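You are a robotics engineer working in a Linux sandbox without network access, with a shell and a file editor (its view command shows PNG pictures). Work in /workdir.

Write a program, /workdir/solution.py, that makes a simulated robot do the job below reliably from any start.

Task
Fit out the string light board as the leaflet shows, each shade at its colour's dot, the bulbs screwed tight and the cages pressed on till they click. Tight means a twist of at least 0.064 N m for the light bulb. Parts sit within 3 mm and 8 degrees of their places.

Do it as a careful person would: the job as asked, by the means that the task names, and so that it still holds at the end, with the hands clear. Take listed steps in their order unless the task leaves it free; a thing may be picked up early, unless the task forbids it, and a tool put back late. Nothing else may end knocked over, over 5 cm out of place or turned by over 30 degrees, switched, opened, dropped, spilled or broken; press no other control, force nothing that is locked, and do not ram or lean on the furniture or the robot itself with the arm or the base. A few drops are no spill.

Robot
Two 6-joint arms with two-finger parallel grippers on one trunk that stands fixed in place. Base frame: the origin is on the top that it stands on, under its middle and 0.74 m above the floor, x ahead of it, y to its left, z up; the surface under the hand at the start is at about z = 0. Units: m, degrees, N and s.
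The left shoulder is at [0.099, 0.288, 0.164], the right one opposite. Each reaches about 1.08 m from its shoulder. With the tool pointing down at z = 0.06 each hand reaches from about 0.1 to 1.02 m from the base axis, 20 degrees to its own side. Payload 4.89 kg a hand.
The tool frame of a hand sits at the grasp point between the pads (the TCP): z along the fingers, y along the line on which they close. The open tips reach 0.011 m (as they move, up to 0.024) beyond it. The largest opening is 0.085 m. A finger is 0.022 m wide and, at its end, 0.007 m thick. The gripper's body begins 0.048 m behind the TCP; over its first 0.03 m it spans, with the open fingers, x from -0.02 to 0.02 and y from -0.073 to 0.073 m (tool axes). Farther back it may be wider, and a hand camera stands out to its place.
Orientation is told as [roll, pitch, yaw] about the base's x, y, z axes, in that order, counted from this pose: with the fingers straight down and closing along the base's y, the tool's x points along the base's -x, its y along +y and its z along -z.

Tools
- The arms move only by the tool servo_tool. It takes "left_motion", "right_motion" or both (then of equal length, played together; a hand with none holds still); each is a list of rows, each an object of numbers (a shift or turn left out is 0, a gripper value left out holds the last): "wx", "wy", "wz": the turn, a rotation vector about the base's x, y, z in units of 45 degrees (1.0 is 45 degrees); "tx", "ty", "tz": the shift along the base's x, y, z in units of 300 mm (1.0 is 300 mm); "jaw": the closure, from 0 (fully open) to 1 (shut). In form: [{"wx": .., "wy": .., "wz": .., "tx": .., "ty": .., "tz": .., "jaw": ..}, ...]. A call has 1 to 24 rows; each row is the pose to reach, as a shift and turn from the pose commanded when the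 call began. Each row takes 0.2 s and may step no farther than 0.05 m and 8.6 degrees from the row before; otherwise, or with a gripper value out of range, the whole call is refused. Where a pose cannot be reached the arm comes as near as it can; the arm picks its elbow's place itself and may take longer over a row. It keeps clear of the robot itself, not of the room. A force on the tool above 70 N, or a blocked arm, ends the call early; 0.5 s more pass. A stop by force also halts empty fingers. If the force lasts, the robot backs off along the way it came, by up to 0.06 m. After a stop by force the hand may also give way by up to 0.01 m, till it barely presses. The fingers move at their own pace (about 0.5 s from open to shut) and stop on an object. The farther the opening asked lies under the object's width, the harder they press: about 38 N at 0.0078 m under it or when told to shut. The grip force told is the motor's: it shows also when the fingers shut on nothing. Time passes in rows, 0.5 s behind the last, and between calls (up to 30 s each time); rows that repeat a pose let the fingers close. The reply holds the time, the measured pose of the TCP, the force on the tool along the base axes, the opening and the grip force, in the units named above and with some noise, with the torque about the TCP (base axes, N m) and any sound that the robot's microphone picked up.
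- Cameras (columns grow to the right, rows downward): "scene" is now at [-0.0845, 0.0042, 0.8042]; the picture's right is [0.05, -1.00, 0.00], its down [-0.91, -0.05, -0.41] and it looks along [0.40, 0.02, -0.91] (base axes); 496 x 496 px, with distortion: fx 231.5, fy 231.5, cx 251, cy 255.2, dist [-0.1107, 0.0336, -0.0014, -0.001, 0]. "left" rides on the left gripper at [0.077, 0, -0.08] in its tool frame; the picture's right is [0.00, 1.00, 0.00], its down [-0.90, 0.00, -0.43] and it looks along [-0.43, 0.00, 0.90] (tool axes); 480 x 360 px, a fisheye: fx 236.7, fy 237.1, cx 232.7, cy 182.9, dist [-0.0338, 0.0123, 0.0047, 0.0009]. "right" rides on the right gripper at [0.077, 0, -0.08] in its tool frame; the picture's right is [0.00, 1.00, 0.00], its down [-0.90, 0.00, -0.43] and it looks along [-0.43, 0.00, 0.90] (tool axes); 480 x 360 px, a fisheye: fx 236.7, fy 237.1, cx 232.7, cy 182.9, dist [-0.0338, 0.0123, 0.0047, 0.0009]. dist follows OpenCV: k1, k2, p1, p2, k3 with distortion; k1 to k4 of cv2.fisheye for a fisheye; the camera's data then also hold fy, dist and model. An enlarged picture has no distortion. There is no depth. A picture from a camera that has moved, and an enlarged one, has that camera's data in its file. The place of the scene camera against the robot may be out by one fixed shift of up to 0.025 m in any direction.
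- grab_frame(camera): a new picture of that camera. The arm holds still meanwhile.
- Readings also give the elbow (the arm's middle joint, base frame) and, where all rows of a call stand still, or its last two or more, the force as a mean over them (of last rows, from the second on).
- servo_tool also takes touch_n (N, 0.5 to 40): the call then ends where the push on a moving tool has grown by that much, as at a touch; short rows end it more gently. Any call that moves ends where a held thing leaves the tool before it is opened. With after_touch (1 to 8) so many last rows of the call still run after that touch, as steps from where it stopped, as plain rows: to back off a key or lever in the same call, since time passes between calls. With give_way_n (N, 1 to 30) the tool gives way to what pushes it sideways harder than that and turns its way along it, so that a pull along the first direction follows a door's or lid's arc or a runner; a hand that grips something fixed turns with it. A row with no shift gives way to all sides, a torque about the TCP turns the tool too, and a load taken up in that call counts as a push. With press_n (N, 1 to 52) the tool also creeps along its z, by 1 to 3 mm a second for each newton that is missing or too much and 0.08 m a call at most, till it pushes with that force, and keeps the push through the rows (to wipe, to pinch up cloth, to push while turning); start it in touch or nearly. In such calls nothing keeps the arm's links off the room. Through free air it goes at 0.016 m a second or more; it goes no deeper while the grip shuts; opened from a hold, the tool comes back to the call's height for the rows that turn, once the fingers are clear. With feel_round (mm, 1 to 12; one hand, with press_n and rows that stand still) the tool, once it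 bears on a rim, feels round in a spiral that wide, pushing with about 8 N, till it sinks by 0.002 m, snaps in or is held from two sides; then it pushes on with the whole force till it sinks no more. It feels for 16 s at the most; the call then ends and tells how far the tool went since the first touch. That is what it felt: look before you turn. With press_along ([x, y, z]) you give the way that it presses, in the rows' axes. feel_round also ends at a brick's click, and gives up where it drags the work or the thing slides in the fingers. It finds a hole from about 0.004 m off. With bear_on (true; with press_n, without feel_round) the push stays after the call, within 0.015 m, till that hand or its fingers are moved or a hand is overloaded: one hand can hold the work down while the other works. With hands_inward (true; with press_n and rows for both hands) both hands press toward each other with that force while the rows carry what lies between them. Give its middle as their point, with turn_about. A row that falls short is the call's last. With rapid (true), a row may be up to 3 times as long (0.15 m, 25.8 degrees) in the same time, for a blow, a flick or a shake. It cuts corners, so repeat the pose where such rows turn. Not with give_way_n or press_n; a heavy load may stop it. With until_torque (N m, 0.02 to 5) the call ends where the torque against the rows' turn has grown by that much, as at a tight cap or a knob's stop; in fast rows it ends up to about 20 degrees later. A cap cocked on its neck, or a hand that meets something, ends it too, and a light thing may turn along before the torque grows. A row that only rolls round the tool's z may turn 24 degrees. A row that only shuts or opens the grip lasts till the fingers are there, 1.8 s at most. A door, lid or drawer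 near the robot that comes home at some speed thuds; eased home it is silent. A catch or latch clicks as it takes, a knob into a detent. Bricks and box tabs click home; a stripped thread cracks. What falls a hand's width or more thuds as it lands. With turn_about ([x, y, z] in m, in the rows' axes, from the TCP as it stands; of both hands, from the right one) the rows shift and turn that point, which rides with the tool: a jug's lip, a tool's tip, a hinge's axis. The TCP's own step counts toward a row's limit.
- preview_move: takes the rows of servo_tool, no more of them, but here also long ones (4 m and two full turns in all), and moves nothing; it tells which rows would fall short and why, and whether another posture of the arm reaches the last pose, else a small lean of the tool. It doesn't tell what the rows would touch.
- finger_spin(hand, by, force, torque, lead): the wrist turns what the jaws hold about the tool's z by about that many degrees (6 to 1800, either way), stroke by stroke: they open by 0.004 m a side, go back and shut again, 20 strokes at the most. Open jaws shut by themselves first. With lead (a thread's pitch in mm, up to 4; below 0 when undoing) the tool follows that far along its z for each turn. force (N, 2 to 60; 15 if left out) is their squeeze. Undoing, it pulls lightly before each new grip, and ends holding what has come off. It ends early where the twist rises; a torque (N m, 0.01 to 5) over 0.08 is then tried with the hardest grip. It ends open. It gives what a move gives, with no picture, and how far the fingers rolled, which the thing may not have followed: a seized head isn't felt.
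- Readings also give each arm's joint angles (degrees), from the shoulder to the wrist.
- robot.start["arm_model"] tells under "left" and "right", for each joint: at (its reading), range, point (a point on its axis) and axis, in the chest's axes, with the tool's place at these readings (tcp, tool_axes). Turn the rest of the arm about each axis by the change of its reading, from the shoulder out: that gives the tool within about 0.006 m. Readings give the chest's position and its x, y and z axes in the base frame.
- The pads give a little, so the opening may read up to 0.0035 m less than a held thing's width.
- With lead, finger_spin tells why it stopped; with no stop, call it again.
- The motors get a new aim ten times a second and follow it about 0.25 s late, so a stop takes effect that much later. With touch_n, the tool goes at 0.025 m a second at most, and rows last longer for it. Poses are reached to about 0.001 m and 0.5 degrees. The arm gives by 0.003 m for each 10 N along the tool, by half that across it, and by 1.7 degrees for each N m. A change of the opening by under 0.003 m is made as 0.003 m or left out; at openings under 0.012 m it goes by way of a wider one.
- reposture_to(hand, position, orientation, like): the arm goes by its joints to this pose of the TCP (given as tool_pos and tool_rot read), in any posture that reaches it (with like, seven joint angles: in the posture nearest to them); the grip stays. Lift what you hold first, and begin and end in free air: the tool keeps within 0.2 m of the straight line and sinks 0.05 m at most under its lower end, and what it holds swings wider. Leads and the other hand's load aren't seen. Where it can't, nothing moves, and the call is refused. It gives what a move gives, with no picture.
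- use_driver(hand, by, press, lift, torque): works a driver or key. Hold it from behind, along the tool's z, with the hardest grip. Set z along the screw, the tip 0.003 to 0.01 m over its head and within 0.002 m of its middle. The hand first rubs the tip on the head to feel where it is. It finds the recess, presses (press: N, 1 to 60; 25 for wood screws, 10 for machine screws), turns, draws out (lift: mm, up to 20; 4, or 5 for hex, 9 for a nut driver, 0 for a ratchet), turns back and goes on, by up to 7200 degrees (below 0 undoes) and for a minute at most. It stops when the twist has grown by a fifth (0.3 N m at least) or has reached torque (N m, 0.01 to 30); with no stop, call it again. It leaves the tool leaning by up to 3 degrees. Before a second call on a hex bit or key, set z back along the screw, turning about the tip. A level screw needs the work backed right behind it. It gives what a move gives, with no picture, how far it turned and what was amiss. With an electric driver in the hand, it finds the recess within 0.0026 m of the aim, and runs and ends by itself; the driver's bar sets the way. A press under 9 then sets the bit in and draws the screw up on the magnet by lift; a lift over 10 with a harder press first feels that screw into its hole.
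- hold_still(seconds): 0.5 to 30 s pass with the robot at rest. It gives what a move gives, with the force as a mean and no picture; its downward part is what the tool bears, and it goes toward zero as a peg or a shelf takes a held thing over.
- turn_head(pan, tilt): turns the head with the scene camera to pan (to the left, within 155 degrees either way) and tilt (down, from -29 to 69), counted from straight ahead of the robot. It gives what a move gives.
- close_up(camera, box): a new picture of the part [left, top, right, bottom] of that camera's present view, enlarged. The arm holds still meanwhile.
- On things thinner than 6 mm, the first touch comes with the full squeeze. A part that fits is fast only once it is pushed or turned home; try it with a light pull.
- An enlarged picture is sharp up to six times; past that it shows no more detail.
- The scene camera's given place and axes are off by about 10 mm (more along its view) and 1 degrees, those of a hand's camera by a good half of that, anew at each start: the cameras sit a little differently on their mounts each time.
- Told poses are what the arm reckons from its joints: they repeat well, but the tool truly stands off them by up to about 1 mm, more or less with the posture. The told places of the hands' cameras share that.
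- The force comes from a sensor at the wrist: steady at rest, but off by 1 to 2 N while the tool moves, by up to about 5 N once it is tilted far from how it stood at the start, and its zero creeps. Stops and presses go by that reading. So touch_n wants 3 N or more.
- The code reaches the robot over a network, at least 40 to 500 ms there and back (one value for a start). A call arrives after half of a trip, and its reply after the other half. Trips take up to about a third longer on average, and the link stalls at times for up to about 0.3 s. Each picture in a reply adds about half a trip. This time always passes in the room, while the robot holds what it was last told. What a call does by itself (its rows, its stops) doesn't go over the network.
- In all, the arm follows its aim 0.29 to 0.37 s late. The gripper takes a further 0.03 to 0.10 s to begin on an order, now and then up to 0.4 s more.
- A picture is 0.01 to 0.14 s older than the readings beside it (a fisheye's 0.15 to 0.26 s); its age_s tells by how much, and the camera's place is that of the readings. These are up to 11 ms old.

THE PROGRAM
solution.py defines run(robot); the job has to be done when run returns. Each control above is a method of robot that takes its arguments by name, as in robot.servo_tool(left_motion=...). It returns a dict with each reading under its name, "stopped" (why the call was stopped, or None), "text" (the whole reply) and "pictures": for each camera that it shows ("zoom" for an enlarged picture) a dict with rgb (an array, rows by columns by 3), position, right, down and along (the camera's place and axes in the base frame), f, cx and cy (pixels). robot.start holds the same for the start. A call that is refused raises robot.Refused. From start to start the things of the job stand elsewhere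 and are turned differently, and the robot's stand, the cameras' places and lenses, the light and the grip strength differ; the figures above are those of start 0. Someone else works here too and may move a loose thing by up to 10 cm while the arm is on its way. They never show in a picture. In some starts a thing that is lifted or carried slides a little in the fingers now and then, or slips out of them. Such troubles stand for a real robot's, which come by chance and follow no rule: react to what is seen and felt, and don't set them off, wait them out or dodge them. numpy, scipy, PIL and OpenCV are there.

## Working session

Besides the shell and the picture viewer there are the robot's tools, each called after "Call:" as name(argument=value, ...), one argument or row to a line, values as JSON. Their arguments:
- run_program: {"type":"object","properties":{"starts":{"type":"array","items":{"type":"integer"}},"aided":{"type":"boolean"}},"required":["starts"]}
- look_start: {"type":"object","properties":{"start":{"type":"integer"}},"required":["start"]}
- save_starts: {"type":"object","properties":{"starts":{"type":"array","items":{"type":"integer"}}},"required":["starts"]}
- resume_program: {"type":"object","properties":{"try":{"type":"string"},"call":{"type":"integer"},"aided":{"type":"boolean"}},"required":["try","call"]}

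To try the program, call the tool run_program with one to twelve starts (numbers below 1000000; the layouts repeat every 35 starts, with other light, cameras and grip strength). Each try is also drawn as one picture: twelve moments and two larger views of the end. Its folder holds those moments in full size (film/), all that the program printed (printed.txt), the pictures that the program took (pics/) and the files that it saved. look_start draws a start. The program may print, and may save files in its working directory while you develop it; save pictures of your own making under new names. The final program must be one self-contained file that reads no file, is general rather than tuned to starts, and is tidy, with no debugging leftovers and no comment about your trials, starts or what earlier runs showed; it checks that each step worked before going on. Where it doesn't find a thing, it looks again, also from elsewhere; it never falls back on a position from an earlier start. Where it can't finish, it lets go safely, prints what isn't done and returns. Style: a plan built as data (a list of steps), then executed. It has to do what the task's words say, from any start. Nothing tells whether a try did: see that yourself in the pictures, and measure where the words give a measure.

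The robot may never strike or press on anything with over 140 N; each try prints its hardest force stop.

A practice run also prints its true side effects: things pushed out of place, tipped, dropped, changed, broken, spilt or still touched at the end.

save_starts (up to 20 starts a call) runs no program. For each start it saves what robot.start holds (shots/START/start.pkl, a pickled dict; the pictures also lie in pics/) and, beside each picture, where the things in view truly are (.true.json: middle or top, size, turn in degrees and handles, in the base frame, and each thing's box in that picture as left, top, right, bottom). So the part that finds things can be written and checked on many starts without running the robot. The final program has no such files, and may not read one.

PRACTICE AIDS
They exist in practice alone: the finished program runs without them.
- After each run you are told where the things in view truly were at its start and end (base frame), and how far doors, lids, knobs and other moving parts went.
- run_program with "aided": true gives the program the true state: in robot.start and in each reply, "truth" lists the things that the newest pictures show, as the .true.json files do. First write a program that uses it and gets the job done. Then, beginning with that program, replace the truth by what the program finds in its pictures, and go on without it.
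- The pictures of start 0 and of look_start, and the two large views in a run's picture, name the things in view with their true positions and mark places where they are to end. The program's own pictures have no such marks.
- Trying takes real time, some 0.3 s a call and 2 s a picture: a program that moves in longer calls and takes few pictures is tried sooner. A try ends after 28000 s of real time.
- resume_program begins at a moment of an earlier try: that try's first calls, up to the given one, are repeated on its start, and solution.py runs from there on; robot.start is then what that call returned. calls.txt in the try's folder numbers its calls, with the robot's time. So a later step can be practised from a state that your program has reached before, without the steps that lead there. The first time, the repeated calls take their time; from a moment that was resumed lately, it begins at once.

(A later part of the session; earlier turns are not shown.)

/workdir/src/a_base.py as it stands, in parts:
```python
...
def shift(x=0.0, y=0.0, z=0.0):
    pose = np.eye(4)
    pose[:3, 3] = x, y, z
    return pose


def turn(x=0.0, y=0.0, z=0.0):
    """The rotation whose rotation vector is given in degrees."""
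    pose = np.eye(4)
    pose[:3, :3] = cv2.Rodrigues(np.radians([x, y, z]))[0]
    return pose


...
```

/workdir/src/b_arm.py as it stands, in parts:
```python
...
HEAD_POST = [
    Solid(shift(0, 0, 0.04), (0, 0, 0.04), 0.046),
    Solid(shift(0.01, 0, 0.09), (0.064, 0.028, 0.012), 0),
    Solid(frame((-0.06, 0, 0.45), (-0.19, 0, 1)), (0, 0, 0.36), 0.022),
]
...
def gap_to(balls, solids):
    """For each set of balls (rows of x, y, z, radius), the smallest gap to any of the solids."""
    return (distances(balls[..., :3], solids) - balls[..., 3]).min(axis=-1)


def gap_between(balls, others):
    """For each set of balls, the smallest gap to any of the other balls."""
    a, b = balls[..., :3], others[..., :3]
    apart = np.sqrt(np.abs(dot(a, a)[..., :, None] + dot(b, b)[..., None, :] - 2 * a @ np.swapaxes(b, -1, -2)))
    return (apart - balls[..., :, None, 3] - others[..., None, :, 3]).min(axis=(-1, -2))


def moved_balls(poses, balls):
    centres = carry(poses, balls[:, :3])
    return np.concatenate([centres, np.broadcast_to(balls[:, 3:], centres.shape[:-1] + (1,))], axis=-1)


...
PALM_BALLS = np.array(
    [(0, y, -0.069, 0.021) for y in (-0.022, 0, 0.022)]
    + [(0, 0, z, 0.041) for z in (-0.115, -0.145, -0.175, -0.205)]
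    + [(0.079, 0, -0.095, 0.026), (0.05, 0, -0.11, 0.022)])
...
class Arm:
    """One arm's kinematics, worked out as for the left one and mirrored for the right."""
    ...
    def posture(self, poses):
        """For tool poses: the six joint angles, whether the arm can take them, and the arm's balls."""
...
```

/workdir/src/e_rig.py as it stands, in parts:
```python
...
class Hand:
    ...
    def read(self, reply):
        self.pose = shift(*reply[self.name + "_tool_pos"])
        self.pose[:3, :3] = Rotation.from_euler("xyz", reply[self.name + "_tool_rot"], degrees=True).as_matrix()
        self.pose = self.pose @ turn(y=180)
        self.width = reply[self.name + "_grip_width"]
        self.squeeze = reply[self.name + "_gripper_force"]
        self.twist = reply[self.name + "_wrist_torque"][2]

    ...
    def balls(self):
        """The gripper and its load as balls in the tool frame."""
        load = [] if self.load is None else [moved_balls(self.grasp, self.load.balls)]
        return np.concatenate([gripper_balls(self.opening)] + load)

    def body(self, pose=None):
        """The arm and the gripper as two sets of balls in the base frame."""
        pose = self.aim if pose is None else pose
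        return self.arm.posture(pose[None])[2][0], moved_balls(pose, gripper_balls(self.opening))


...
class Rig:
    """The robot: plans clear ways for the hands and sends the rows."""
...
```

View /tmp/m.png

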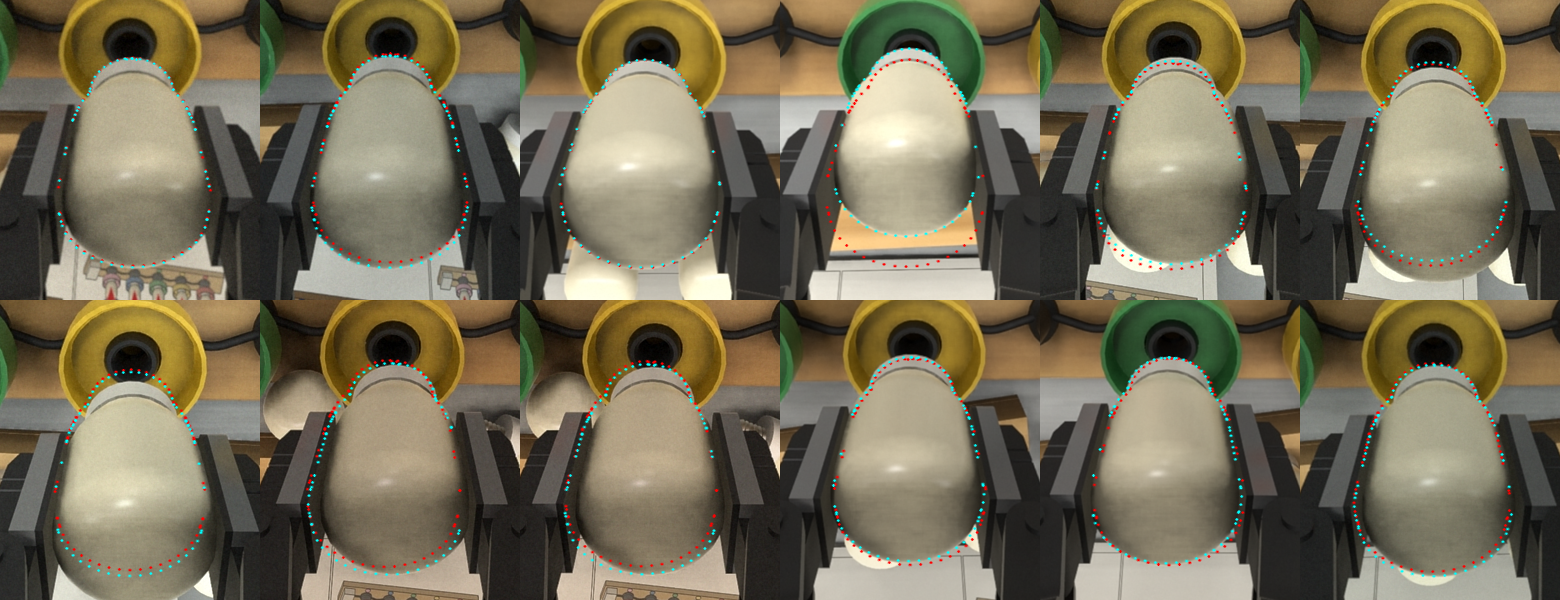

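```bash
cd /workdir && cat dev/selfcol.py | head -40; python3 - <<'E'
exec(open('dev/lib.py').read())
class R: start=pickle.load(open('shots/3/start.pkl','rb'))
rig=Rig(R); L,Rt=rig.hands
def P(p,r):
    T=shift(*np.array(p)/1000); T[:3,:3]=Rotation.from_euler('xyz',r,degrees=True).as_matrix(); return T@turn(y=180)
L.aim=P((216.1,17.2,94.0),(-14,43,44)); L.opening=0.05; Rt.opening=0.069
for T in (P((152,-49,164),(-16,-50,67)),):
  for back in (-0.03,0,0.03):
    poses=(T@shift(z=-back))[None]
    j,able,arm=Rt.arm.posture(poses); tool=moved_balls(poses,Rt.balls()); oa,ot=L.body()
    moving=np.concatenate([arm[:,6:],tool],axis=1)
    print(j.round(),able,np.array([gap_to(moving,HEAD_POST),gap_between(np.concatenate([arm[:, 3:], tool], axis=1), oa) - 0.03,gap_between(arm[:, 3:], ot) - 0.03,gap_between(tool, ot) + 0.006,
      gap_between(np.concatenate([arm[:, -4:], tool], axis=1), arm[:, :Arm.NEAR_BASE]) - 0.022,gap_between(moved_balls(poses, PALM_BALLS[-2:]), arm[:, Arm.NEAR_BASE:-6])]).ravel()*1e3)
E
grep -A9 "hand_over" runs/022_start{1,4,7,10,11}/log.txt | grep -E "\. [LR]" | sed -E 's/runs.022_//; s/.log.txt- *//' | awk '{print $1,$4,$5,$6,$7,$8}' | head -30; sed -n '/^ 335/,/^ 339/p' runs/022_start3/log.txt | grep -E "\. [LR]" | cut -c1-120
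```

```text
exec(open('dev/lib.py').read())
import re,collections
class R: 
    start=pickle.load(open('shots/0/start.pkl','rb'))
rig=Rig(R)
names=['foot']*3+['sh']*3+['up']*10+['elb']*3+['fore']*10+['w1']*3+['w2']*3+['fing']*len(finger_balls(0))+['palm']*3+['w3']*(len(PALM_BALLS)-5)+['cam']*2
F=collections.defaultdict(list); K=collections.defaultdict(list)
for s in range(12):
    D=pickle.load(open(f'runs/010_start{s}/data.pkl','rb'))
    for hn,P,oa,text in D['prev']:
        h=rig.hands[hn=='right']; rig.other(h).aim=oa
        m=re.search(r'row (\d+): ([^;]*); short by ([\d.]+)',text)
        k=int(m.group(1))-1 if m else len(P)
        def near(p):
            b=h.body(p); o=rig.other(h).body()
            G=np.linalg.norm(b[:,None,:3]-o[None,:,:3],axis=-1)-b[:,None,3]-o[None,:,3]; i,j=np.unravel_index(G.argmin(),G.shape)
            pd=distances(b[:,:3],HEAD_POST)-b[:,3]
            O=np.linalg.norm(b[31:,None,:3]-b[None,:16,:3],axis=-1)-b[31:,None,3]-b[None,:16,3]; a,c=np.unravel_index(O.argmin(),O.shape)
            return [(G.min(),names[i]+'-o.'+names[j]),(pd.min(),names[pd.argmin()]+'-post'),(O.min(),names[a+31]+'-own.'+names[c])]
        for p in P[8:k]:
            for g,n in near(p): K[n].append(g)
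        if m and 'meet' in m.group(2) and k>=8:
            N=near(P[k]); g,n=N[0] if 'other' in m.group(2) else min(N,key=lambda a:a[0]+(0.025 if 'post' in a[1] else 0)); F[n].append(g)
for n in sorted(F): print(n,len(F[n]),'fail max',np.round(np.sort(F[n])[-3:]*1e3),'ok min',np.round(np.sort(K[n])[:3]*1e3))
[[ 63.   3. 158. 212. 103.  -3.]] [False] [ 45.7759 173.5976 178.5003  61.4872  30.3458 103.1692]
[[ 65.  -6. 159. 204. 104.  -1.]] [False] [ 59.453  184.2789 206.5463  84.0673  21.7725 101.5777]
[[ 67. -16. 160. 194. 106.   0.]] [False] [ 60.6482 197.8368 234.9321  96.6957  18.3125  99.6887]
start4339 R 19r (215.6,-17.9,93.3) (14,43,-44) w50.7
start4340 L 24r (473.3,356.4,242.8) (-27,-16,18) w69.3
start4341 L 13r (155.2,44.2,169.5) (15,-45,-65) w69.3
start4343 L 1r (154.1,42.1,170.3) (16,-44,-65) w69.3
start4344 L 2r (187.9,9.5,125.7) (16,-44,-65) w69.3
start11286 R 24r (225.7,-88.1,99.7) (18,-20,72) w50.3
start11287 R 13r (215.9,-17.1,94.4) (-14,-43,136) w50.3
start11288 L 23r (356.3,155.0,214.6) (30,-24,-99) w68.3
start11289 L 10r (154.7,44.3,169.3) (46,10,-144) w68.3
start11291 L 1r (153.7,44.5,167.4) (46,11,-144) w68.3
start11356 R 21r (215.6,-17.0,94.2) (14,43,-44) w50.3
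start11357 L 24r (283.1,96.0,197.4) (-6,-41,-35) w69.4
start11358 L 5r (154.0,43.9,170.0) (14,-45,-65) w69.4
start11360 L 2r (152.4,48.5,163.7) (16,-49,-66) w69.4
 335  698.5        . L 13r (216.1,17.2,94.0) (-14,43,44) w49.9 g20.3 F(-1.1,0.0,-1.7) Tz0.080   
 336  704.4        . R 24r (282.6,-96.9,197.4) (6,-41,35) w69.1 g0.1 F(-1.1,-1.0,-0.7) Tz0.050   
 337  706.4        . R 5r (154.5,-44.6,169.7) (-15,-45,65) w69.1 g0.1 F(-1.4,-1.2,0.4) Tz0.060   
 339  708.5          . R 2r (152.3,-48.9,163.9) (-16,-50,67) w69.1 g0.1 F(-1.5,-0.3,0.5) Tz-0.050   
```

```bash
cd /workdir && python3 -c "
import pickle; s=pickle.load(open('shots/0/start.pkl','rb')); print([j['range'] for j in s['arm_model']['left']['joints']] if 'joints' in s['arm_model']['left'] else s['arm_model']['left'])" | cut -c1-400; grep -B9 -A12 "didn't find the shade" runs/022_start6/log.txt | cut -c1-150; grep -B3 -A1 "SETBACK stopped.*left the tool" runs/022_start9/log.txt | head -5 | cut -c1-150;  grep -B4 -A1 "SETBACK stopped.*left the tool" runs/022_start7/log.txt | head -6 | cut -c1-150; grep -c FEEL runs/022_start*/log.txt | tr '\n' ' ' | sed 's/runs.022_start//g; s/.log.txt//g'; grep -h -B6 FEEL runs/022_start*/log.txt | grep FEEL | cut -c1-30,200-400 | head
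```

```text
{'at': [-16.3, -4.18, 0.0, 107.8, 103.55, 90.14, -16.38], 'range': [[-170.0, 170.0], [-95.0, 112.0], [0.0, 0.0], [2.0, 164.0], [-66.0, 273.0], [-170.0, 170.0], [-175.0, 175.0]], 'point': [[0.06, 0.42, 0.0], [0.0987, 0.2875, 0.0], [0.0987, 0.2875, 0.0], [0.0322, 0.4046, 0.4239], [0.3979, 0.5115, 0.3316], [0.4336, 0.3896, 0.3316], [0.5294, 0.4179, 0.2315]], 'axis': [[0.0, 0.0, -1.0], [-0.2806, 0.959
 120  213.0      sight_part 
 121  213.0        fit shade sup0.94 at(149.1,214.0,8.7) tilt0.5 moved(2.1,1.0,0.2) err(1.1,1.0,-0.3) tilt0 yaw153.0
 121  213.0      pick right part(149,214,9) tilt0 gap35.4 open76 cost0.0 cpu0.0
 122  214.1      . R 1r (147.0,212.6,88.4) (-0,0,-60) w76.0 g0.0 F(0.0,0.2,0.1) Tz-0.010   
 122  214.1      close_on 
 123  215.8        . R 1r (148.9,214.0,87.3) (-0,0,-60) w76.0 g0.2 F(-0.3,-0.2,0.0) Tz-0.010   
 124  219.1        . R 2r (148.2,213.2,22.5) (-0,0,-60) w76.0 g0.0 F(-0.1,0.1,0.3) Tz-0.020 {'touch_n': 6}  
 125  220.5        . R 3r (148.2,213.2,22.5) (0,-0,-60) w53.1 g0.1 F(-0.3,0.6,0.3) Tz0.000   
 126  222.0        . R 3r (148.2,213.2,22.4) (0,-0,-60) w76.0 g0.1 F(-0.4,0.6,0.4) Tz0.000   
 126  222.0        SETBACK the fingers didn't find the shade
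 126  222.0  recover 
 127  223.9    . R 6r (148.3,213.1,72.4) (0,-0,-60) w76.0 g0.1 F(-0.2,0.3,-0.8) Tz-0.040   
 127  223.9  put_on yellow 1
 127  223.9    fetch 
 127  223.9      pick right part(149,214,9) tilt0 gap35.4 open76 cost0.0 cpu0.1
 128  225.2      . R 3r (149.1,214.2,88.2) (-0,0,-60) w76.0 g0.1 F(-0.1,0.4,-0.9) Tz-0.020   
 128  225.2      sight_part 
 129  225.2        fit shade sup0.00 at(149.2,213.9,8.5) tilt0.0 moved(0.0,0.0,0.0) err(28.2,91.9,-0.5) tilt0 yaw153.0
 129  225.2        fit shade sup0.00 at(149.2,213.9,8.5) tilt0.0 moved(0.0,0.0,0.0) err(28.2,91.9,-0.5) tilt0 yaw153.0
 129  225.2        SETBACK the shade is not where it was seen
 129  225.2  recover 
 130  227.4    . R 6r (149.1,214.5,138.0) (-0,0,-60) w76.0 g0.1 F(-0.3,0.3,-0.7) Tz-0.020   
  67  133.4        . L 1r (272.2,79.4,89.7) (0,0,-171) w54.4 g0.0 F(0.3,-0.2,-0.1) Tz0.000   
  68  136.9        . L 2r (272.1,79.5,25.0) (0,0,-171) w54.4 g0.1 F(-0.4,-0.1,0.3) Tz-0.010 {'touch_n': 6}  
  69  138.7        . L 3r (272.1,79.4,25.4) (0,-0,-170) w22.8 g2.7 F(-0.2,-0.1,0.0) Tz0.010  stopped in row 3 (left hand): the held thing left the too
  69  138.7        SETBACK stopped in row 3 (left hand): the held thing left the tool; the commanded pose is now the measured one
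  69  138.7  recover 
 109  210.3      close_on 
 110  211.3        . L 1r (180.8,-92.2,90.5) (-0,-0,-1) w54.4 g0.1 F(-0.4,-0.1,-0.8) Tz0.000   
 111  214.7        . L 2r (180.9,-92.4,25.3) (0,0,-1) w54.4 g0.1 F(0.0,-0.4,-0.4) Tz0.010 {'touch_n': 6}  
 112  216.7        . L 3r (180.8,-92.3,25.2) (-0,0,-1) w23.2 g3.1 F(0.0,0.0,0.3) Tz0.020  stopped in row 3 (left hand): the held thing left the tool; 
 112  216.7        SETBACK stopped in row 3 (left hand): the held thing left the tool; the commanded pose is now the measured one
 112  216.7  recover 
0:1 1:1 10:0 11:1 2:0 3:2 4:1 5:0 6:1 7:0 8:3 9:0  234  433.9      FEEL 0] | the1.0]] | head pan, tilt: [3.2, 66.1] | stopped in row 3 (right hand): it sank and bears again, or is held from two sides; the commanded pose is now the measured one
 247  515.3      FEEL  | the r0]] | head pan, tilt: [-12.6, 63.5] | stopped in row 3 (right hand): it sank and bears again, or is held from two sides; the commanded pose is now the measured one
 152  308.1      FEEL 0.8, 131-0.0012, 0.0008, -0.0007] | chest position: [0.0002, 0.0001, 0.1641] | chest axes: [[1.0, 0.0, 0.0], [0.0, 1.0, 0.0], [0.0, 0.0, 1.0]] | head pan, tilt: [-4.4, 60.4]
 161  323.1      FEEL ] | the 0]] | head pan, tilt: [-14.1, 68.8] | stopped in row 3 (right hand): it sank and bears again, or is held from two sides; the commanded pose is now the measured one
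 252  528.9      FEEL 3, 83.8,35, 0.0072, -0.0007] | chest position: [-0.0001, 0.0, 0.164] | chest axes: [[1.0, 0.0, 0.0001], [0.0, 1.0, 0.0], [-0.0001, 0.0, 1.0]] | head pan, tilt: [-14.1, 68.8]
 216  415.9      FEEL , 125.4,0038, -0.0034, -0.0013] | chest position: [-0.0, -0.0, 0.164] | chest axes: [[1.0, 0.0, 0.0001], [0.0, 1.0, 0.0], [-0.0001, 0.0, 1.0]] | head pan, tilt: [-3.0, 67.0]
 221  399.1      FEEL right to0]] | head pan, tilt: [8.9, 62.3] | stopped in row 3 (right hand): it sank and bears again, or is held from two sides; the commanded pose is now the measured one
 153  284.9      FEEL .0] | th1.0]] | head pan, tilt: [1.2, 65.9] | stopped in row 3 (right hand): it sank and bears again, or is held from two sides; the commanded pose is now the measured one
 169  315.4      FEEL 0.0] | t1.0]] | head pan, tilt: [1.2, 65.9] | stopped in row 3 (right hand): it sank and bears again, or is held from two sides; the commanded pose is now the measured one
 248  455.6      FEEL .0] | th1.0]] | head pan, tilt: [1.2, 65.9] | stopped in row 3 (right hand): it sank and bears again, or is held from two sides; the commanded pose is now the measured one
```

```bash
cd /workdir && wc -l src/*.py dev/*.py && cat src/a_base.py src/b_arm.py
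```

```text
   102 src/a_base.py
   146 src/b_arm.py
   263 src/c_view.py
   275 src/d_find.py
   217 src/e_rig.py
   230 src/f_bench.py
   456 src/g_job.py
    63 dev/cal0.py
    19 dev/cases.py
   128 dev/exp008.py
    10 dev/exp_run.py
   145 dev/harness.py
    72 dev/lib.py
    35 dev/prof.py
    24 dev/selfcol.py
    21 dev/t_cal.py
    23 dev/t_fit.py
    59 dev/t_plan.py
    31 dev/t_prof.py
    25 dev/t_survey.py
    41 dev/x_collect.py
    42 dev/x_hand.py
    18 dev/x_press.py
    29 dev/x_ring.py
  2474 total
"""Fits out the string light board: rings, shades, bulbs and cages, in the leaflet's order.

Everything is found with the two hand cameras, which are first calibrated on the board's dots.
Each part is looked at before it is taken, once more in the fingers over its socket, and again
when it has been let go. A part that lies on its side is passed to the other hand, which takes it
from its top. Poses are 4 x 4 matrices in the base frame; lengths are in metres.
"""
from collections import namedtuple
from dataclasses import dataclass

import cv2
import numpy as np
from scipy.optimize import least_squares
from scipy.spatial.transform import Rotation

COLOURS = ("red", "yellow", "green", "blue", "pink")
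UP = np.array([0.0, 0.0, 1.0])


class Setback(Exception):
    """A move or a step did not work out; the step may be tried again."""


# ---------------------------------------------------------------- poses

def unit(v):
    v = np.asarray(v, float)
    return v / np.maximum(np.linalg.norm(v, axis=-1, keepdims=True), 1e-12)


def dot(a, b):
    return np.sum(a * b, axis=-1)


def heading(degrees):
    return np.array([np.cos(np.radians(degrees)), np.sin(np.radians(degrees)), 0.0])


def angle_between(a, b):
    return np.degrees(np.arccos(np.clip(dot(unit(a), unit(b)), -1, 1)))


def shift(x=0.0, y=0.0, z=0.0):
    pose = np.eye(4)
    pose[:3, 3] = x, y, z
    return pose


def turn(x=0.0, y=0.0, z=0.0):
    """The rotation whose rotation vector is given in degrees."""
    pose = np.eye(4)
    pose[:3, :3] = cv2.Rodrigues(np.radians([x, y, z]))[0]
    return pose


def frame(origin, z, x=None):
    """The pose with this origin and z axis whose x axis is nearest to x."""
    z = unit(z)
    if x is None:
        x = np.eye(3)[0 if abs(z[0]) < 0.9 else 1]
    x = unit(x - dot(x, z) * z)
    pose = np.eye(4)
    pose[:3] = np.column_stack([x, np.cross(z, x), z, origin])
    return pose


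def inverse(pose):
    back = np.eye(4)
    back[:3, :3] = pose[:3, :3].T
    back[:3, 3] = -pose[:3, 3] @ pose[:3, :3]
    return back


def carry(pose, points):
    """Points of a pose's own frame in the frame around it; pose may be a stack of poses."""
    return points @ np.swapaxes(pose[..., :3, :3], -1, -2) + (pose[:3, 3] if pose.ndim == 2 else pose[:, None, :3, 3])


def turn_between(a, b):
    """The rotation vector, in degrees and base axes, that leads from pose a to pose b."""
    return np.degrees(Rotation.from_matrix(b[..., :3, :3] @ np.swapaxes(a[..., :3, :3], -1, -2)).as_rotvec())


def blend(a, b, share):
    pose = turn(*turn_between(a, b) * share) @ a
    pose[:3, 3] = a[:3, 3] + share * (b[:3, 3] - a[:3, 3])
    return pose


def near(a, b, metres, degrees):
    return np.linalg.norm(a[:3, 3] - b[:3, 3]) < metres and np.linalg.norm(turn_between(a, b)) < degrees


def raised(pose, height):
    return shift(z=max(0.0, height - pose[2, 3])) @ pose


def hand_pose(position, yaw=0.0, tilt=0.0):
    """Fingers down; at yaw 0 the camera is on the robot's side, and a tilt lifts it over the fingers."""
    return shift(*position) @ turn(z=yaw) @ turn(y=180 + tilt)


# ---------------------------------------------------------------- the robot's body and its surroundings

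Solid = namedtuple("Solid", "pose half radius")    # a box of half sizes, grown sideways by a radius

JOINT_LOW = np.array([-160, -88, 8, -58, 25, -168])
JOINT_HIGH = np.array([160, 105, 156, 265, 155, 168])
ARM_FEET = [Solid(shift(0.06, y, 0.1), (0, 0, 0.1), 0.085) for y in (0.42, -0.42)]
HEAD_POST = [
    Solid(shift(0, 0, 0.04), (0, 0, 0.04), 0.046),
    Solid(shift(0.01, 0, 0.09), (0.064, 0.028, 0.012), 0),
    Solid(frame((-0.06, 0, 0.45), (-0.19, 0, 1)), (0, 0, 0.36), 0.022),
]


def distances(points, solids):
    """How far each point is from the nearest of the solids; below zero inside one."""
    nearest = np.full(points.shape[:-1], 1.0)
    for pose, half, radius in solids:
        over = np.abs((points - pose[:3, 3]) @ pose[:3, :3]) - half
        x, y, z = over[..., 0], over[..., 1], over[..., 2]
        side = np.hypot(np.maximum(x, 0), np.maximum(y, 0)) + np.minimum(np.maximum(x, y), 0) - radius
        gap = np.hypot(np.maximum(side, 0), np.maximum(z, 0)) + np.minimum(np.maximum(side, z), 0)
        nearest = np.minimum(nearest, gap)
    return nearest


def gap_to(balls, solids):
    """For each set of balls (rows of x, y, z, radius), the smallest gap to any of the solids."""
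    return (distances(balls[..., :3], solids) - balls[..., 3]).min(axis=-1)


def gap_between(balls, others):
    """For each set of balls, the smallest gap to any of the other balls."""
    a, b = balls[..., :3], others[..., :3]
    apart = np.sqrt(np.abs(dot(a, a)[..., :, None] + dot(b, b)[..., None, :] - 2 * a @ np.swapaxes(b, -1, -2)))
    return (apart - balls[..., :, None, 3] - others[..., None, :, 3]).min(axis=(-1, -2))


def moved_balls(poses, balls):
    centres = carry(poses, balls[:, :3])
    return np.concatenate([centres, np.broadcast_to(balls[:, 3:], centres.shape[:-1] + (1,))], axis=-1)


def tip_reach(opening):
    """How far the finger tips stand beyond the TCP at an opening."""
    return float(np.interp(opening, (0, 0.017, 0.033, 0.043, 0.051, 0.058, 0.068, 0.085),
                           (0.024, 0.0241, 0.0232, 0.0221, 0.0208, 0.0193, 0.0166, 0.011)))


def finger_balls(opening):
    tip, inner = tip_reach(opening), opening / 2
    one = [(x, inner + 0.0038, tip - back, 0.0038) for x in (-0.0075, 0, 0.0075) for back in (0.0038, 0.012)]
    one += [(x, inner + 0.006, tip - back, 0.006) for x in (-0.0055, 0.0055) for back in (0.022, 0.033)]
    one += [(x, inner + out, tip - back, 0.010) for x in (-0.009, 0.009) for out, back in ((0.01, 0.047), (0.022, 0.052))]
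    one += [(0, (inner + 0.076) / 2, (tip - 0.137) / 2, 0.017), (0, 0.054, -0.085, 0.019)]
    return np.array([(x, side * y, z, r) for side in (-1, 1) for x, y, z, r in one])


PALM_BALLS = np.array(
    [(0, y, -0.069, 0.021) for y in (-0.022, 0, 0.022)]
    + [(0, 0, z, 0.041) for z in (-0.115, -0.145, -0.175, -0.205)]
    + [(0.079, 0, -0.095, 0.026), (0.05, 0, -0.11, 0.022)])


def gripper_balls(opening):
    return np.concatenate([finger_balls(opening), PALM_BALLS])


class Arm:
    """One arm's kinematics, worked out as for the left one and mirrored for the right."""

    LINKS = ((0, 1, 3, 0.075), (1, 2, 3, 0.06), (2, 3, 10, 0.052), (3, 4, 3, 0.058),
             (4, 5, 10, 0.041), (5, 6, 3, 0.043), (6, 7, 3, 0.043))
    NEAR_BASE = 16    # so many of the balls make up the foot, the shoulder and the upper arm

    def __init__(self, side):
        self.side = side
        self.mirror = np.array([1.0, side, 1.0])
        self.base = np.array([0.06, 0.42, 0.164])

    def wrist(self, position, z):
        """The wrist's centre, the arm plane's axes and the fifth joint's axis, all mirrored to the left."""
        centre = position - 0.242 * z
        out = centre - self.base
        span = np.maximum(np.hypot(out[..., 0], out[..., 1]), 1e-6)
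        bearing = np.arctan2(out[..., 1], out[..., 0]) + np.arcsin(np.minimum(0.134 / span, 1))
        ahead = np.stack([np.cos(bearing), np.sin(bearing), 0 * bearing], axis=-1)
        across = np.cross(UP, ahead)
        return centre, span, bearing, ahead, across, unit(np.cross(z, across))

    def posture(self, poses):
        """For tool poses: the six joint angles, whether the arm can take them, and the arm's balls."""
        x, z, position = (poses[:, :3, k] * self.mirror for k in (0, 2, 3))
        centre, span, bearing, ahead, across, axis = self.wrist(position, z)
        crook = centre - 0.1 * axis
        reach, rise = dot(crook - self.base, ahead), crook[:, 2] - self.base[2]
        bend = np.arccos(np.clip((reach ** 2 + rise ** 2 - 0.425 ** 2 - 0.392 ** 2) / (2 * 0.425 * 0.392), -1, 1))
        lean = np.arctan2(reach, rise) - np.arctan2(0.392 * np.sin(bend), 0.425 + 0.392 * np.cos(bend))
        pitch = np.arctan2(-axis[:, 2], dot(axis, ahead))
        joints = np.degrees(np.column_stack([
            -bearing, lean, bend, lean + bend - pitch, np.arccos(np.clip(-dot(z, across), -1, 1)),
            np.arctan2(dot(x, np.cross(z, axis)), -dot(x, axis))]))
        able = ((joints > JOINT_LOW) & (joints < JOINT_HIGH)).all(axis=1) & (span > 0.16) & (reach > 0.03)
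        shoulder = self.base - 0.138 * across
        elbow = shoulder + 0.425 * (np.sin(lean)[:, None] * ahead + np.cos(lean)[:, None] * UP)
        ends = [self.base * (1, 1, 0) + 0 * ahead, self.base + 0 * ahead, shoulder, elbow, elbow + 0.131 * across,
                crook + 0.127 * across, crook, centre]
        balls = [np.column_stack([(ends[a] + (ends[b] - ends[a]) * k / count) * self.mirror, np.full(len(poses), radius)])
                 for a, b, count, radius in self.LINKS for k in range(1, count + 1)]
        return joints, able, np.stack(balls, axis=1)

    def roll(self, pose):
        return self.posture(pose[None])[0][0, 5]

    def clockwise_room(self, pose):
        """How many degrees the wrist can still turn a screw in."""
        return JOINT_HIGH[5] - 4 + self.side * self.roll(pose)

    def sided(self, pose):
        """A pose given for the left hand, as it is for this one."""
        flip = np.diag([*self.mirror, 1])
        return flip @ pose @ flip

    def leg(self, start, goal, swing=False):
        """Close-set poses from start to goal, straight or swinging round the arm's base."""
        rolls = np.radians([self.roll(start), self.roll(goal)])
        a, b = start[:3, 3] * self.mirror, goal[:3, 3] * self.mirror
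        count = 2 + int(max(np.linalg.norm(b - a) / 0.006, angle_between(start[:3, 2], goal[:3, 2]) / 2,
                            np.degrees(abs(rolls[1] - rolls[0])) / 3))
        share = np.linspace(0, 1, count)[:, None]
        position = a + share * (b - a)
        if swing:
            first, last = (complex(*(p - self.base)[:2]) for p in (a, b))
            around = (abs(first) + share * (abs(last) - abs(first))) * np.exp(
                1j * (np.angle(first) + share * (np.angle(last) - np.angle(first))))
            position[:, :2] = self.base[:2] + np.column_stack([around.real, around.imag])
        z = unit(start[:3, 2] + share * (goal[:3, 2] - start[:3, 2])) * self.mirror
        axis = self.wrist(position, z)[-1]
        roll = rolls[0] + share * (rolls[1] - rolls[0])
        x = -np.cos(roll) * axis + np.sin(roll) * np.cross(z, axis)
        x, z, position = x * self.mirror, z * self.mirror, position * self.mirror
        poses = np.tile(np.eye(4), (count, 1, 1))
        poses[:, :3] = np.stack([x, np.cross(z, x), z, position], axis=-1)
        return poses
```

```bash
cd /workdir && cat src/c_view.py
```

```text
# ---------------------------------------------------------------- cameras and colours

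HUES = {"orange": (17, 7, 0.22), "red": (1, 8, 0.22), "yellow": (47, 7, 0.25), "green": (130, 40, 0.13),
        "blue": (219, 20, 0.2), "pink": (334, 16, 0.12), "wood": (33, 8, 0.22)}    # hue, spread, least saturation


def ramp(value, low, high):
    return np.clip((value - low) / (high - low), 0, 1)


def likeness(colour, rgb):
    """How much each pixel, given as a multiple of the table's grey, looks like the colour: 0 to 1."""
    hsv = cv2.cvtColor(rgb.reshape(-1, 1, 3).astype(np.float32), cv2.COLOR_RGB2HSV).reshape(rgb.shape)
    hue, saturation, value = hsv[..., 0], hsv[..., 1], hsv[..., 2]
    if colour in HUES:
        middle, spread, least = HUES[colour]
        off = (hue - middle + 180) % 360 - 180
        return np.exp(-(off / spread) ** 4 / 2) * ramp(saturation, 0.6 * least, 1.4 * least) * ramp(value, 0.12, 0.22)
    warmth = (np.minimum(rgb[..., 0], rgb[..., 1]) - rgb[..., 2]) / np.maximum(value, 0.05)
    if colour == "black":
        return ramp(value, 0.62, 0.36) * ramp(saturation * value, 0.16, 0.08)
    if colour in ("cream", "shaded cream"):
        bright = ramp(value + 3 * warmth, 0.85, 1.2) if colour == "cream" else ramp(value, 0.25, 0.4)
        return ramp(warmth, 0.025, 0.06) * ramp(saturation, 0.36, 0.26) * bright
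    if colour == "white":
        return ramp(warmth, 0.06, 0.03) * ramp(saturation, 0.2, 0.1) * ramp(value, 1.05, 1.3)
    if colour == "metal":
        return ramp(saturation, 0.3, 0.2)
    return np.maximum.reduce([ramp(saturation, 0.12, 0.24), ramp(value, 0.58, 0.42), ramp(value, 1.1, 1.26)])


def told_pose(picture):
    return frame(picture["position"], picture["along"], np.asarray(picture["right"], float))


def project(picture, local):
    """Pixel positions of points given in the camera's frame."""
    radius = np.maximum(np.hypot(local[..., 0], local[..., 1]), 1e-9)
    if picture.get("model") == "fisheye":
        angle = np.arctan2(radius, local[..., 2])
        scale = angle * np.polyval([*picture["dist"][::-1], 1], angle ** 2) / radius
    else:
        scale = 1 / np.maximum(local[..., 2], 1e-4)
    return (picture["cx"] + picture["f"] * scale * local[..., 0],
            picture["cy"] + picture.get("fy", picture["f"]) * scale * local[..., 1])


class Camera:
    """A hand camera: its lens, its told place on the hand and the correction found for that place."""

    def __init__(self, picture, tool):
        self.lens = picture
        self.mount = inverse(tool) @ told_pose(picture)
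        self.correction = np.eye(4)
        self.greys = []    # the table's colour in each whole view so far

    def box_around(self, tool, points):
        """The square part of the picture that shows the points."""
        pixels = np.array(project(self.lens, carry(inverse(tool @ self.mount @ self.correction), points)))
        rows, columns = self.lens["rgb"].shape[:2]
        half = min(np.ptp(pixels, axis=1).max() + 16, rows) / 2
        u, v = np.clip((pixels.min(axis=1) + pixels.max(axis=1)) / 2, half, (columns - half, rows - half))
        return [int(u - half), int(v - half), int(u + half), int(v + half)]


class View:
    """One picture, with its colours scaled by the table's grey and with the robot's body (balls) as a mask."""

    def __init__(self, picture, camera, tool, blockers):
        self.picture, self.camera, self.tool, self.blockers = picture, camera, tool, blockers
        self.told = told_pose(picture)
        self.rgb = cv2.GaussianBlur(picture["rgb"].astype(np.float32), (0, 0), 0.7)
        table = grid((0.26, 0), (0.28, 0.8), 0.012, 0)
        grey = self.colours(table)[self.sees(table)]
        grey = grey[(grey.min(axis=1) > 0.78 * grey.max(axis=1)) & (grey.min(axis=1) > 60)]
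        grey = np.median(grey, axis=0) if len(grey) > 10 else np.median(camera.greys or [(150, 150, 150)], axis=0)
        if picture.get("model") == "fisheye":
            camera.greys.append(grey)
        usual = np.median(camera.greys, axis=0)
        self.rgb /= usual * np.clip(grey.mean() / usual.mean(), 0.8, 1.2)

    @property
    def pose(self):
        return self.told @ self.camera.correction

    @property
    def origin(self):
        return self.pose[:3, 3]

    def pixel_size(self, points):
        return np.linalg.norm(points - self.origin, axis=-1) / self.picture["f"]

    def colours(self, points):
        """The picture's colours at a two-dimensional array of points."""
        u, v = project(self.picture, carry(inverse(self.pose), points))
        return cv2.remap(self.rgb, u.astype(np.float32), v.astype(np.float32), cv2.INTER_LINEAR)

    def sees(self, points):
        """Which points lie in the picture and aren't hidden by the robot."""
        local = carry(inverse(self.pose), points)
        u, v = project(self.picture, local)
        rows, columns = self.rgb.shape[:2]
        depth = np.linalg.norm(local, axis=-1)
        seen = (u > 3) & (u < columns - 4) & (v > 3) & (v < rows - 4) & (local[..., 2] > 0.56 * depth)
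        rays = (local[seen] / depth[seen][:, None]).astype(np.float32)
        centres = carry(inverse(self.pose), self.blockers[:, :3])
        spans, radii = np.linalg.norm(centres, axis=1), self.blockers[:, 3] + 0.0012
        ahead = (spans > radii + 0.012) & (centres[:, 2] > 0)
        along = rays @ centres[ahead].T.astype(np.float32)
        grazing = np.sqrt(spans[ahead] ** 2 - radii[ahead] ** 2)
        seen[seen] = ~((along > grazing) & (along < depth[seen][:, None] + 0.3 * radii[ahead])).any(axis=1)
        return seen


def grid(centre, half, pixel, height):
    """Points on a level plane; rows run along y and columns along x."""
    steps = np.round(np.broadcast_to(half, 2) / pixel).astype(int)
    x, y = np.meshgrid(*(centre[k] + pixel * np.arange(-steps[k], steps[k] + 1) for k in (0, 1)))
    return np.stack([x, y, np.full(x.shape, height)], axis=-1)


# ---------------------------------------------------------------- shapes

def circle(radius, z, count=24, centre=(0, 0)):
    angles = np.linspace(0, 2 * np.pi, count, endpoint=False)
    return np.column_stack([centre[0] + radius * np.cos(angles), centre[1] + radius * np.sin(angles), np.full(count, z)])


def box_corners(x, y, z):
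    return np.array([(a, b, c) for a in x for b in y for c in z], float)


# A patch of one colour in a thing's silhouette: the hull of some points, less what shows through all the holes.
Blot = namedtuple("Blot", "colour weight points holes", defaults=((),))


class Shape:
    """A round part. Each of its pieces is a colour with rows of height, inner and outer radius in millimetres.

    plain: the share of its outline that must lie on edges of a close picture for it to count as seen.
    squash: the share of its width along y that the outline has.
    """

    def __init__(self, kind, pieces, plain=0.5, squash=1.0):
        self.kind, self.plain, self.scale = kind, plain, np.array([1, squash, 1])
        rows = np.concatenate([rows for _, rows in pieces])
        middle = (rows[:, 0].min() + rows[:, 0].max()) / 2
        self.pieces = [(colour, (np.array(rows, float) - (middle, 0, 0)) / 1000) for colour, rows in pieces]
        self.half_length = (rows[:, 0].max() - middle) / 1000
        self.radius = rows[:, 2].max() / 1000
        self.size = np.hypot(self.half_length, self.radius)
        self.flat = self.half_length < self.radius
        self.colour = pieces[-1][0]
        self.blots = self.make_blots()
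        self.balls = self.make_balls()
        self.cover = np.array([(0, 0, k * max(self.half_length - 0.6 * self.radius, 0), 1.15 * self.radius)
                               for k in ((0,) if self.flat else (-1, 0, 1))])

    def make_blots(self):
        def hull(colour):
            return np.concatenate([circle(r, z) for tint, rows in self.pieces if tint == colour for z, _, r in rows])
        if self.flat:
            return [Blot(self.colour, 1, hull(self.colour), [circle(r, z) for z, r, _ in self.pieces[0][1]])]
        if any(colour == "white" for colour, _ in self.pieces):
            return [Blot(self.colour, 0.75, hull(self.colour)), Blot("white", 0.25, hull("white"))]
        return [Blot(self.colour, 1, hull(self.colour))]

    def make_balls(self):
        radius = self.half_length if self.flat else 0.008
        heights = np.linspace(radius - self.half_length, self.half_length - radius, 1 if self.flat else 5)
        rows = np.concatenate([rows for _, rows in self.pieces])
        rings = [circle(max(np.interp(z, rows[:, 0], rows[:, 2]) - radius, 0), z, 10) for z in heights]
        return np.column_stack([np.concatenate(rings), np.full(10 * len(rings), radius)])

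    def contains(self, points):
        radius, z = np.hypot(points[..., 0], points[..., 1]), points[..., 2]
        inside = np.zeros(z.shape, bool)
        for _, rows in self.pieces:
            inside |= (radius >= np.interp(z, rows[:, 0], rows[:, 1])) & (radius < np.interp(z, rows[:, 0], rows[:, 2], 0, 0))
        return inside

    def outline(self, eye):
        """Points of the silhouette seen from the eye, their outward normals and colours, in the part's frame."""
        points, tangents, outward, colours, eye = [], [], [], [], eye / self.scale
        bearing, distance = np.arctan2(eye[1], eye[0]), max(np.hypot(eye[0], eye[1]), 1e-6)
        for colour, rows in self.pieces:
            before = len(points)
            for column, sign in ((2, 1), (1, -1)):
                for k, (z, r) in enumerate(rows[:, [0, column]]):
                    if r == 0:
                        continue
                    spokes = circle(1, 0, 12 + int(r / 0.0006))
                    end = (k == len(rows) - 1) - (k == 0)
                    points += list(spokes * r + z * UP)
                    tangents += list(np.cross(UP, spokes))
                    outward += list(sign * spokes + end * UP)
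                    if end > 0 or sign < 0 or rows[k + 1, 0] - z < 0.003:
                        continue
                    rise, flare = rows[k + 1, 0] - z, rows[k + 1, column] - r
                    cosine = (r + flare / rise * (eye[2] - z)) / distance
                    for side in (-1, 1) if abs(cosine) < 1 else ():
                        spoke = heading(np.degrees(bearing + side * np.arccos(cosine)))
                        for share in np.arange(0.0012, rise, 0.0024) / rise:
                            points.append(spoke * (r + share * flare) + (z + share * rise) * UP)
                            tangents.append(spoke * flare + rise * UP)
                            outward.append(spoke)
            colours += [colour] * (len(points) - before)
        points = np.array(points)
        rays = unit(points - eye)
        normals = unit(np.cross(tangents, rays))
        normals *= np.sign(dot(normals, np.array(outward)))[:, None]
        depths = np.linspace(-self.size, self.size, 90) - dot(points, rays)[:, None]
        passing = (points + 0.00008 * normals)[:, None] + depths[..., None] * rays[:, None]
        free = ~self.contains(passing).any(axis=1)
        return points[free] * self.scale, unit(normals[free] / self.scale), np.array(colours)[free]

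    def solid(self, pose):
        return Solid(pose, (0, 0, self.half_length), self.radius)


RING_PIECES = [("orange", [(0, 13.2, 18), (1.4, 11.8, 18), (6.6, 11.8, 18), (8, 13.2, 18)])]
SHADE_ROWS = [(0, 13, 29), (1.2, 11.8, 29), (3, 11.8, 29), (3.01, 26.5, 29), (17, 26.5, 29)]
BULB_FOOT = [("metal", [(0, 0, 3.5), (4, 0, 6.5), (19, 0, 6.5)]), ("white", [(19, 0, 14.5), (29, 0, 14.5)])]
GLOBE_ROWS = [(29, 0, 14.5), (37, 0, 17.7), (43, 0, 18.55), (66.5, 0, 18.55), (71, 0, 16.9), (74, 0, 12)]
RING = Shape("ring", RING_PIECES)
SHADES = {colour: Shape("shade", [(colour, SHADE_ROWS)]) for colour in COLOURS}
BULB = Shape("bulb", BULB_FOOT + [("cream", GLOBE_ROWS)], plain=0.35)
CAGE = Shape("cage", [("black", [(0, 22.4, 25.4), (15.5, 22.4, 25.4)]),
                      ("black", [(39.5, 22.4, 25.4), (56, 22.4, 25.4)]),
                      ("black", [(73, 0, 12.6), (76, 0, 12.6)])], plain=0.3)
LOOK_IN_FINGERS = {RING: Shape("ring", RING_PIECES, squash=0.63),
                   BULB: Shape("bulb", BULB_FOOT + [("shaded cream", GLOBE_ROWS)], plain=0.35)}

# The board's frame lies on the table under its middle socket; x points away from the dots, y to the red one.
SOCKET_Y = 0.078 * np.arange(2, -3, -1)
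DOT_X, DOT_Z, DOT_RADIUS = -0.0297, 0.0205, 0.0085
PLANK = Solid(shift(-0.001, -0.014, 0.010), (0.040, 0.230, 0.010), 0)
SWITCH_BOX = Solid(shift(0, -0.215, 0.030), (0.027, 0.017, 0.012), 0)
SOCKETS = [Solid(shift(0, y, 0.02), (0, 0, height), radius)
           for y in SOCKET_Y for height, radius in ((0.025, 0.016), (0.041, 0.0114))]
SOCKET_COVER = np.array([(0, y, z, 0.02) for y in SOCKET_Y for z in (0.028, 0.048)])
BOARD_BLOTS = [Blot("wood", 0.4, box_corners((-0.041, 0.039), (-0.244, 0.216), (0.02,)))] + [
    Blot(colour, 0.12, circle(DOT_RADIUS, DOT_Z, 12, (DOT_X, y))) for colour, y in zip(COLOURS, SOCKET_Y)]

TABLE = Solid(shift(0.4, 0, -0.05), (0.6, 2, 0.05), 0)
TRAY = Solid(shift(z=0.013), (0.021, 0.146, 0.013), 0)
TRAY_BLOTS = [Blot("wood", 1, box_corners((-0.021, 0.021), (-0.146, 0.146), (0, 0.026)))]

# The leaflet's frame lies under the middle of its lower edge; the sheet leans back along x, before the wall.
LEAFLET_TO_WALL, NEAREST_WALL = 0.19, 0.66
LEAFLET = [Solid(turn(y=20) @ shift(0.01, 0, 0.15), (0.01, 0.212, 0.155), 0),
           Solid(shift(0.13, 0, 0.1), (0.07, 0.212, 0.1), 0)]
LEAFLET_BLOTS = [Blot("anything", 1, carry(turn(y=20), box_corners((0,), (-0.21, 0.21), (0.004, 0.14))))]


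def wall_at(x):
    return Solid(shift(x + 0.5), (0.5, 2, 2), 0)


def placed(pose, solids):
    return [solid._replace(pose=pose @ solid.pose) for solid in solids]
```

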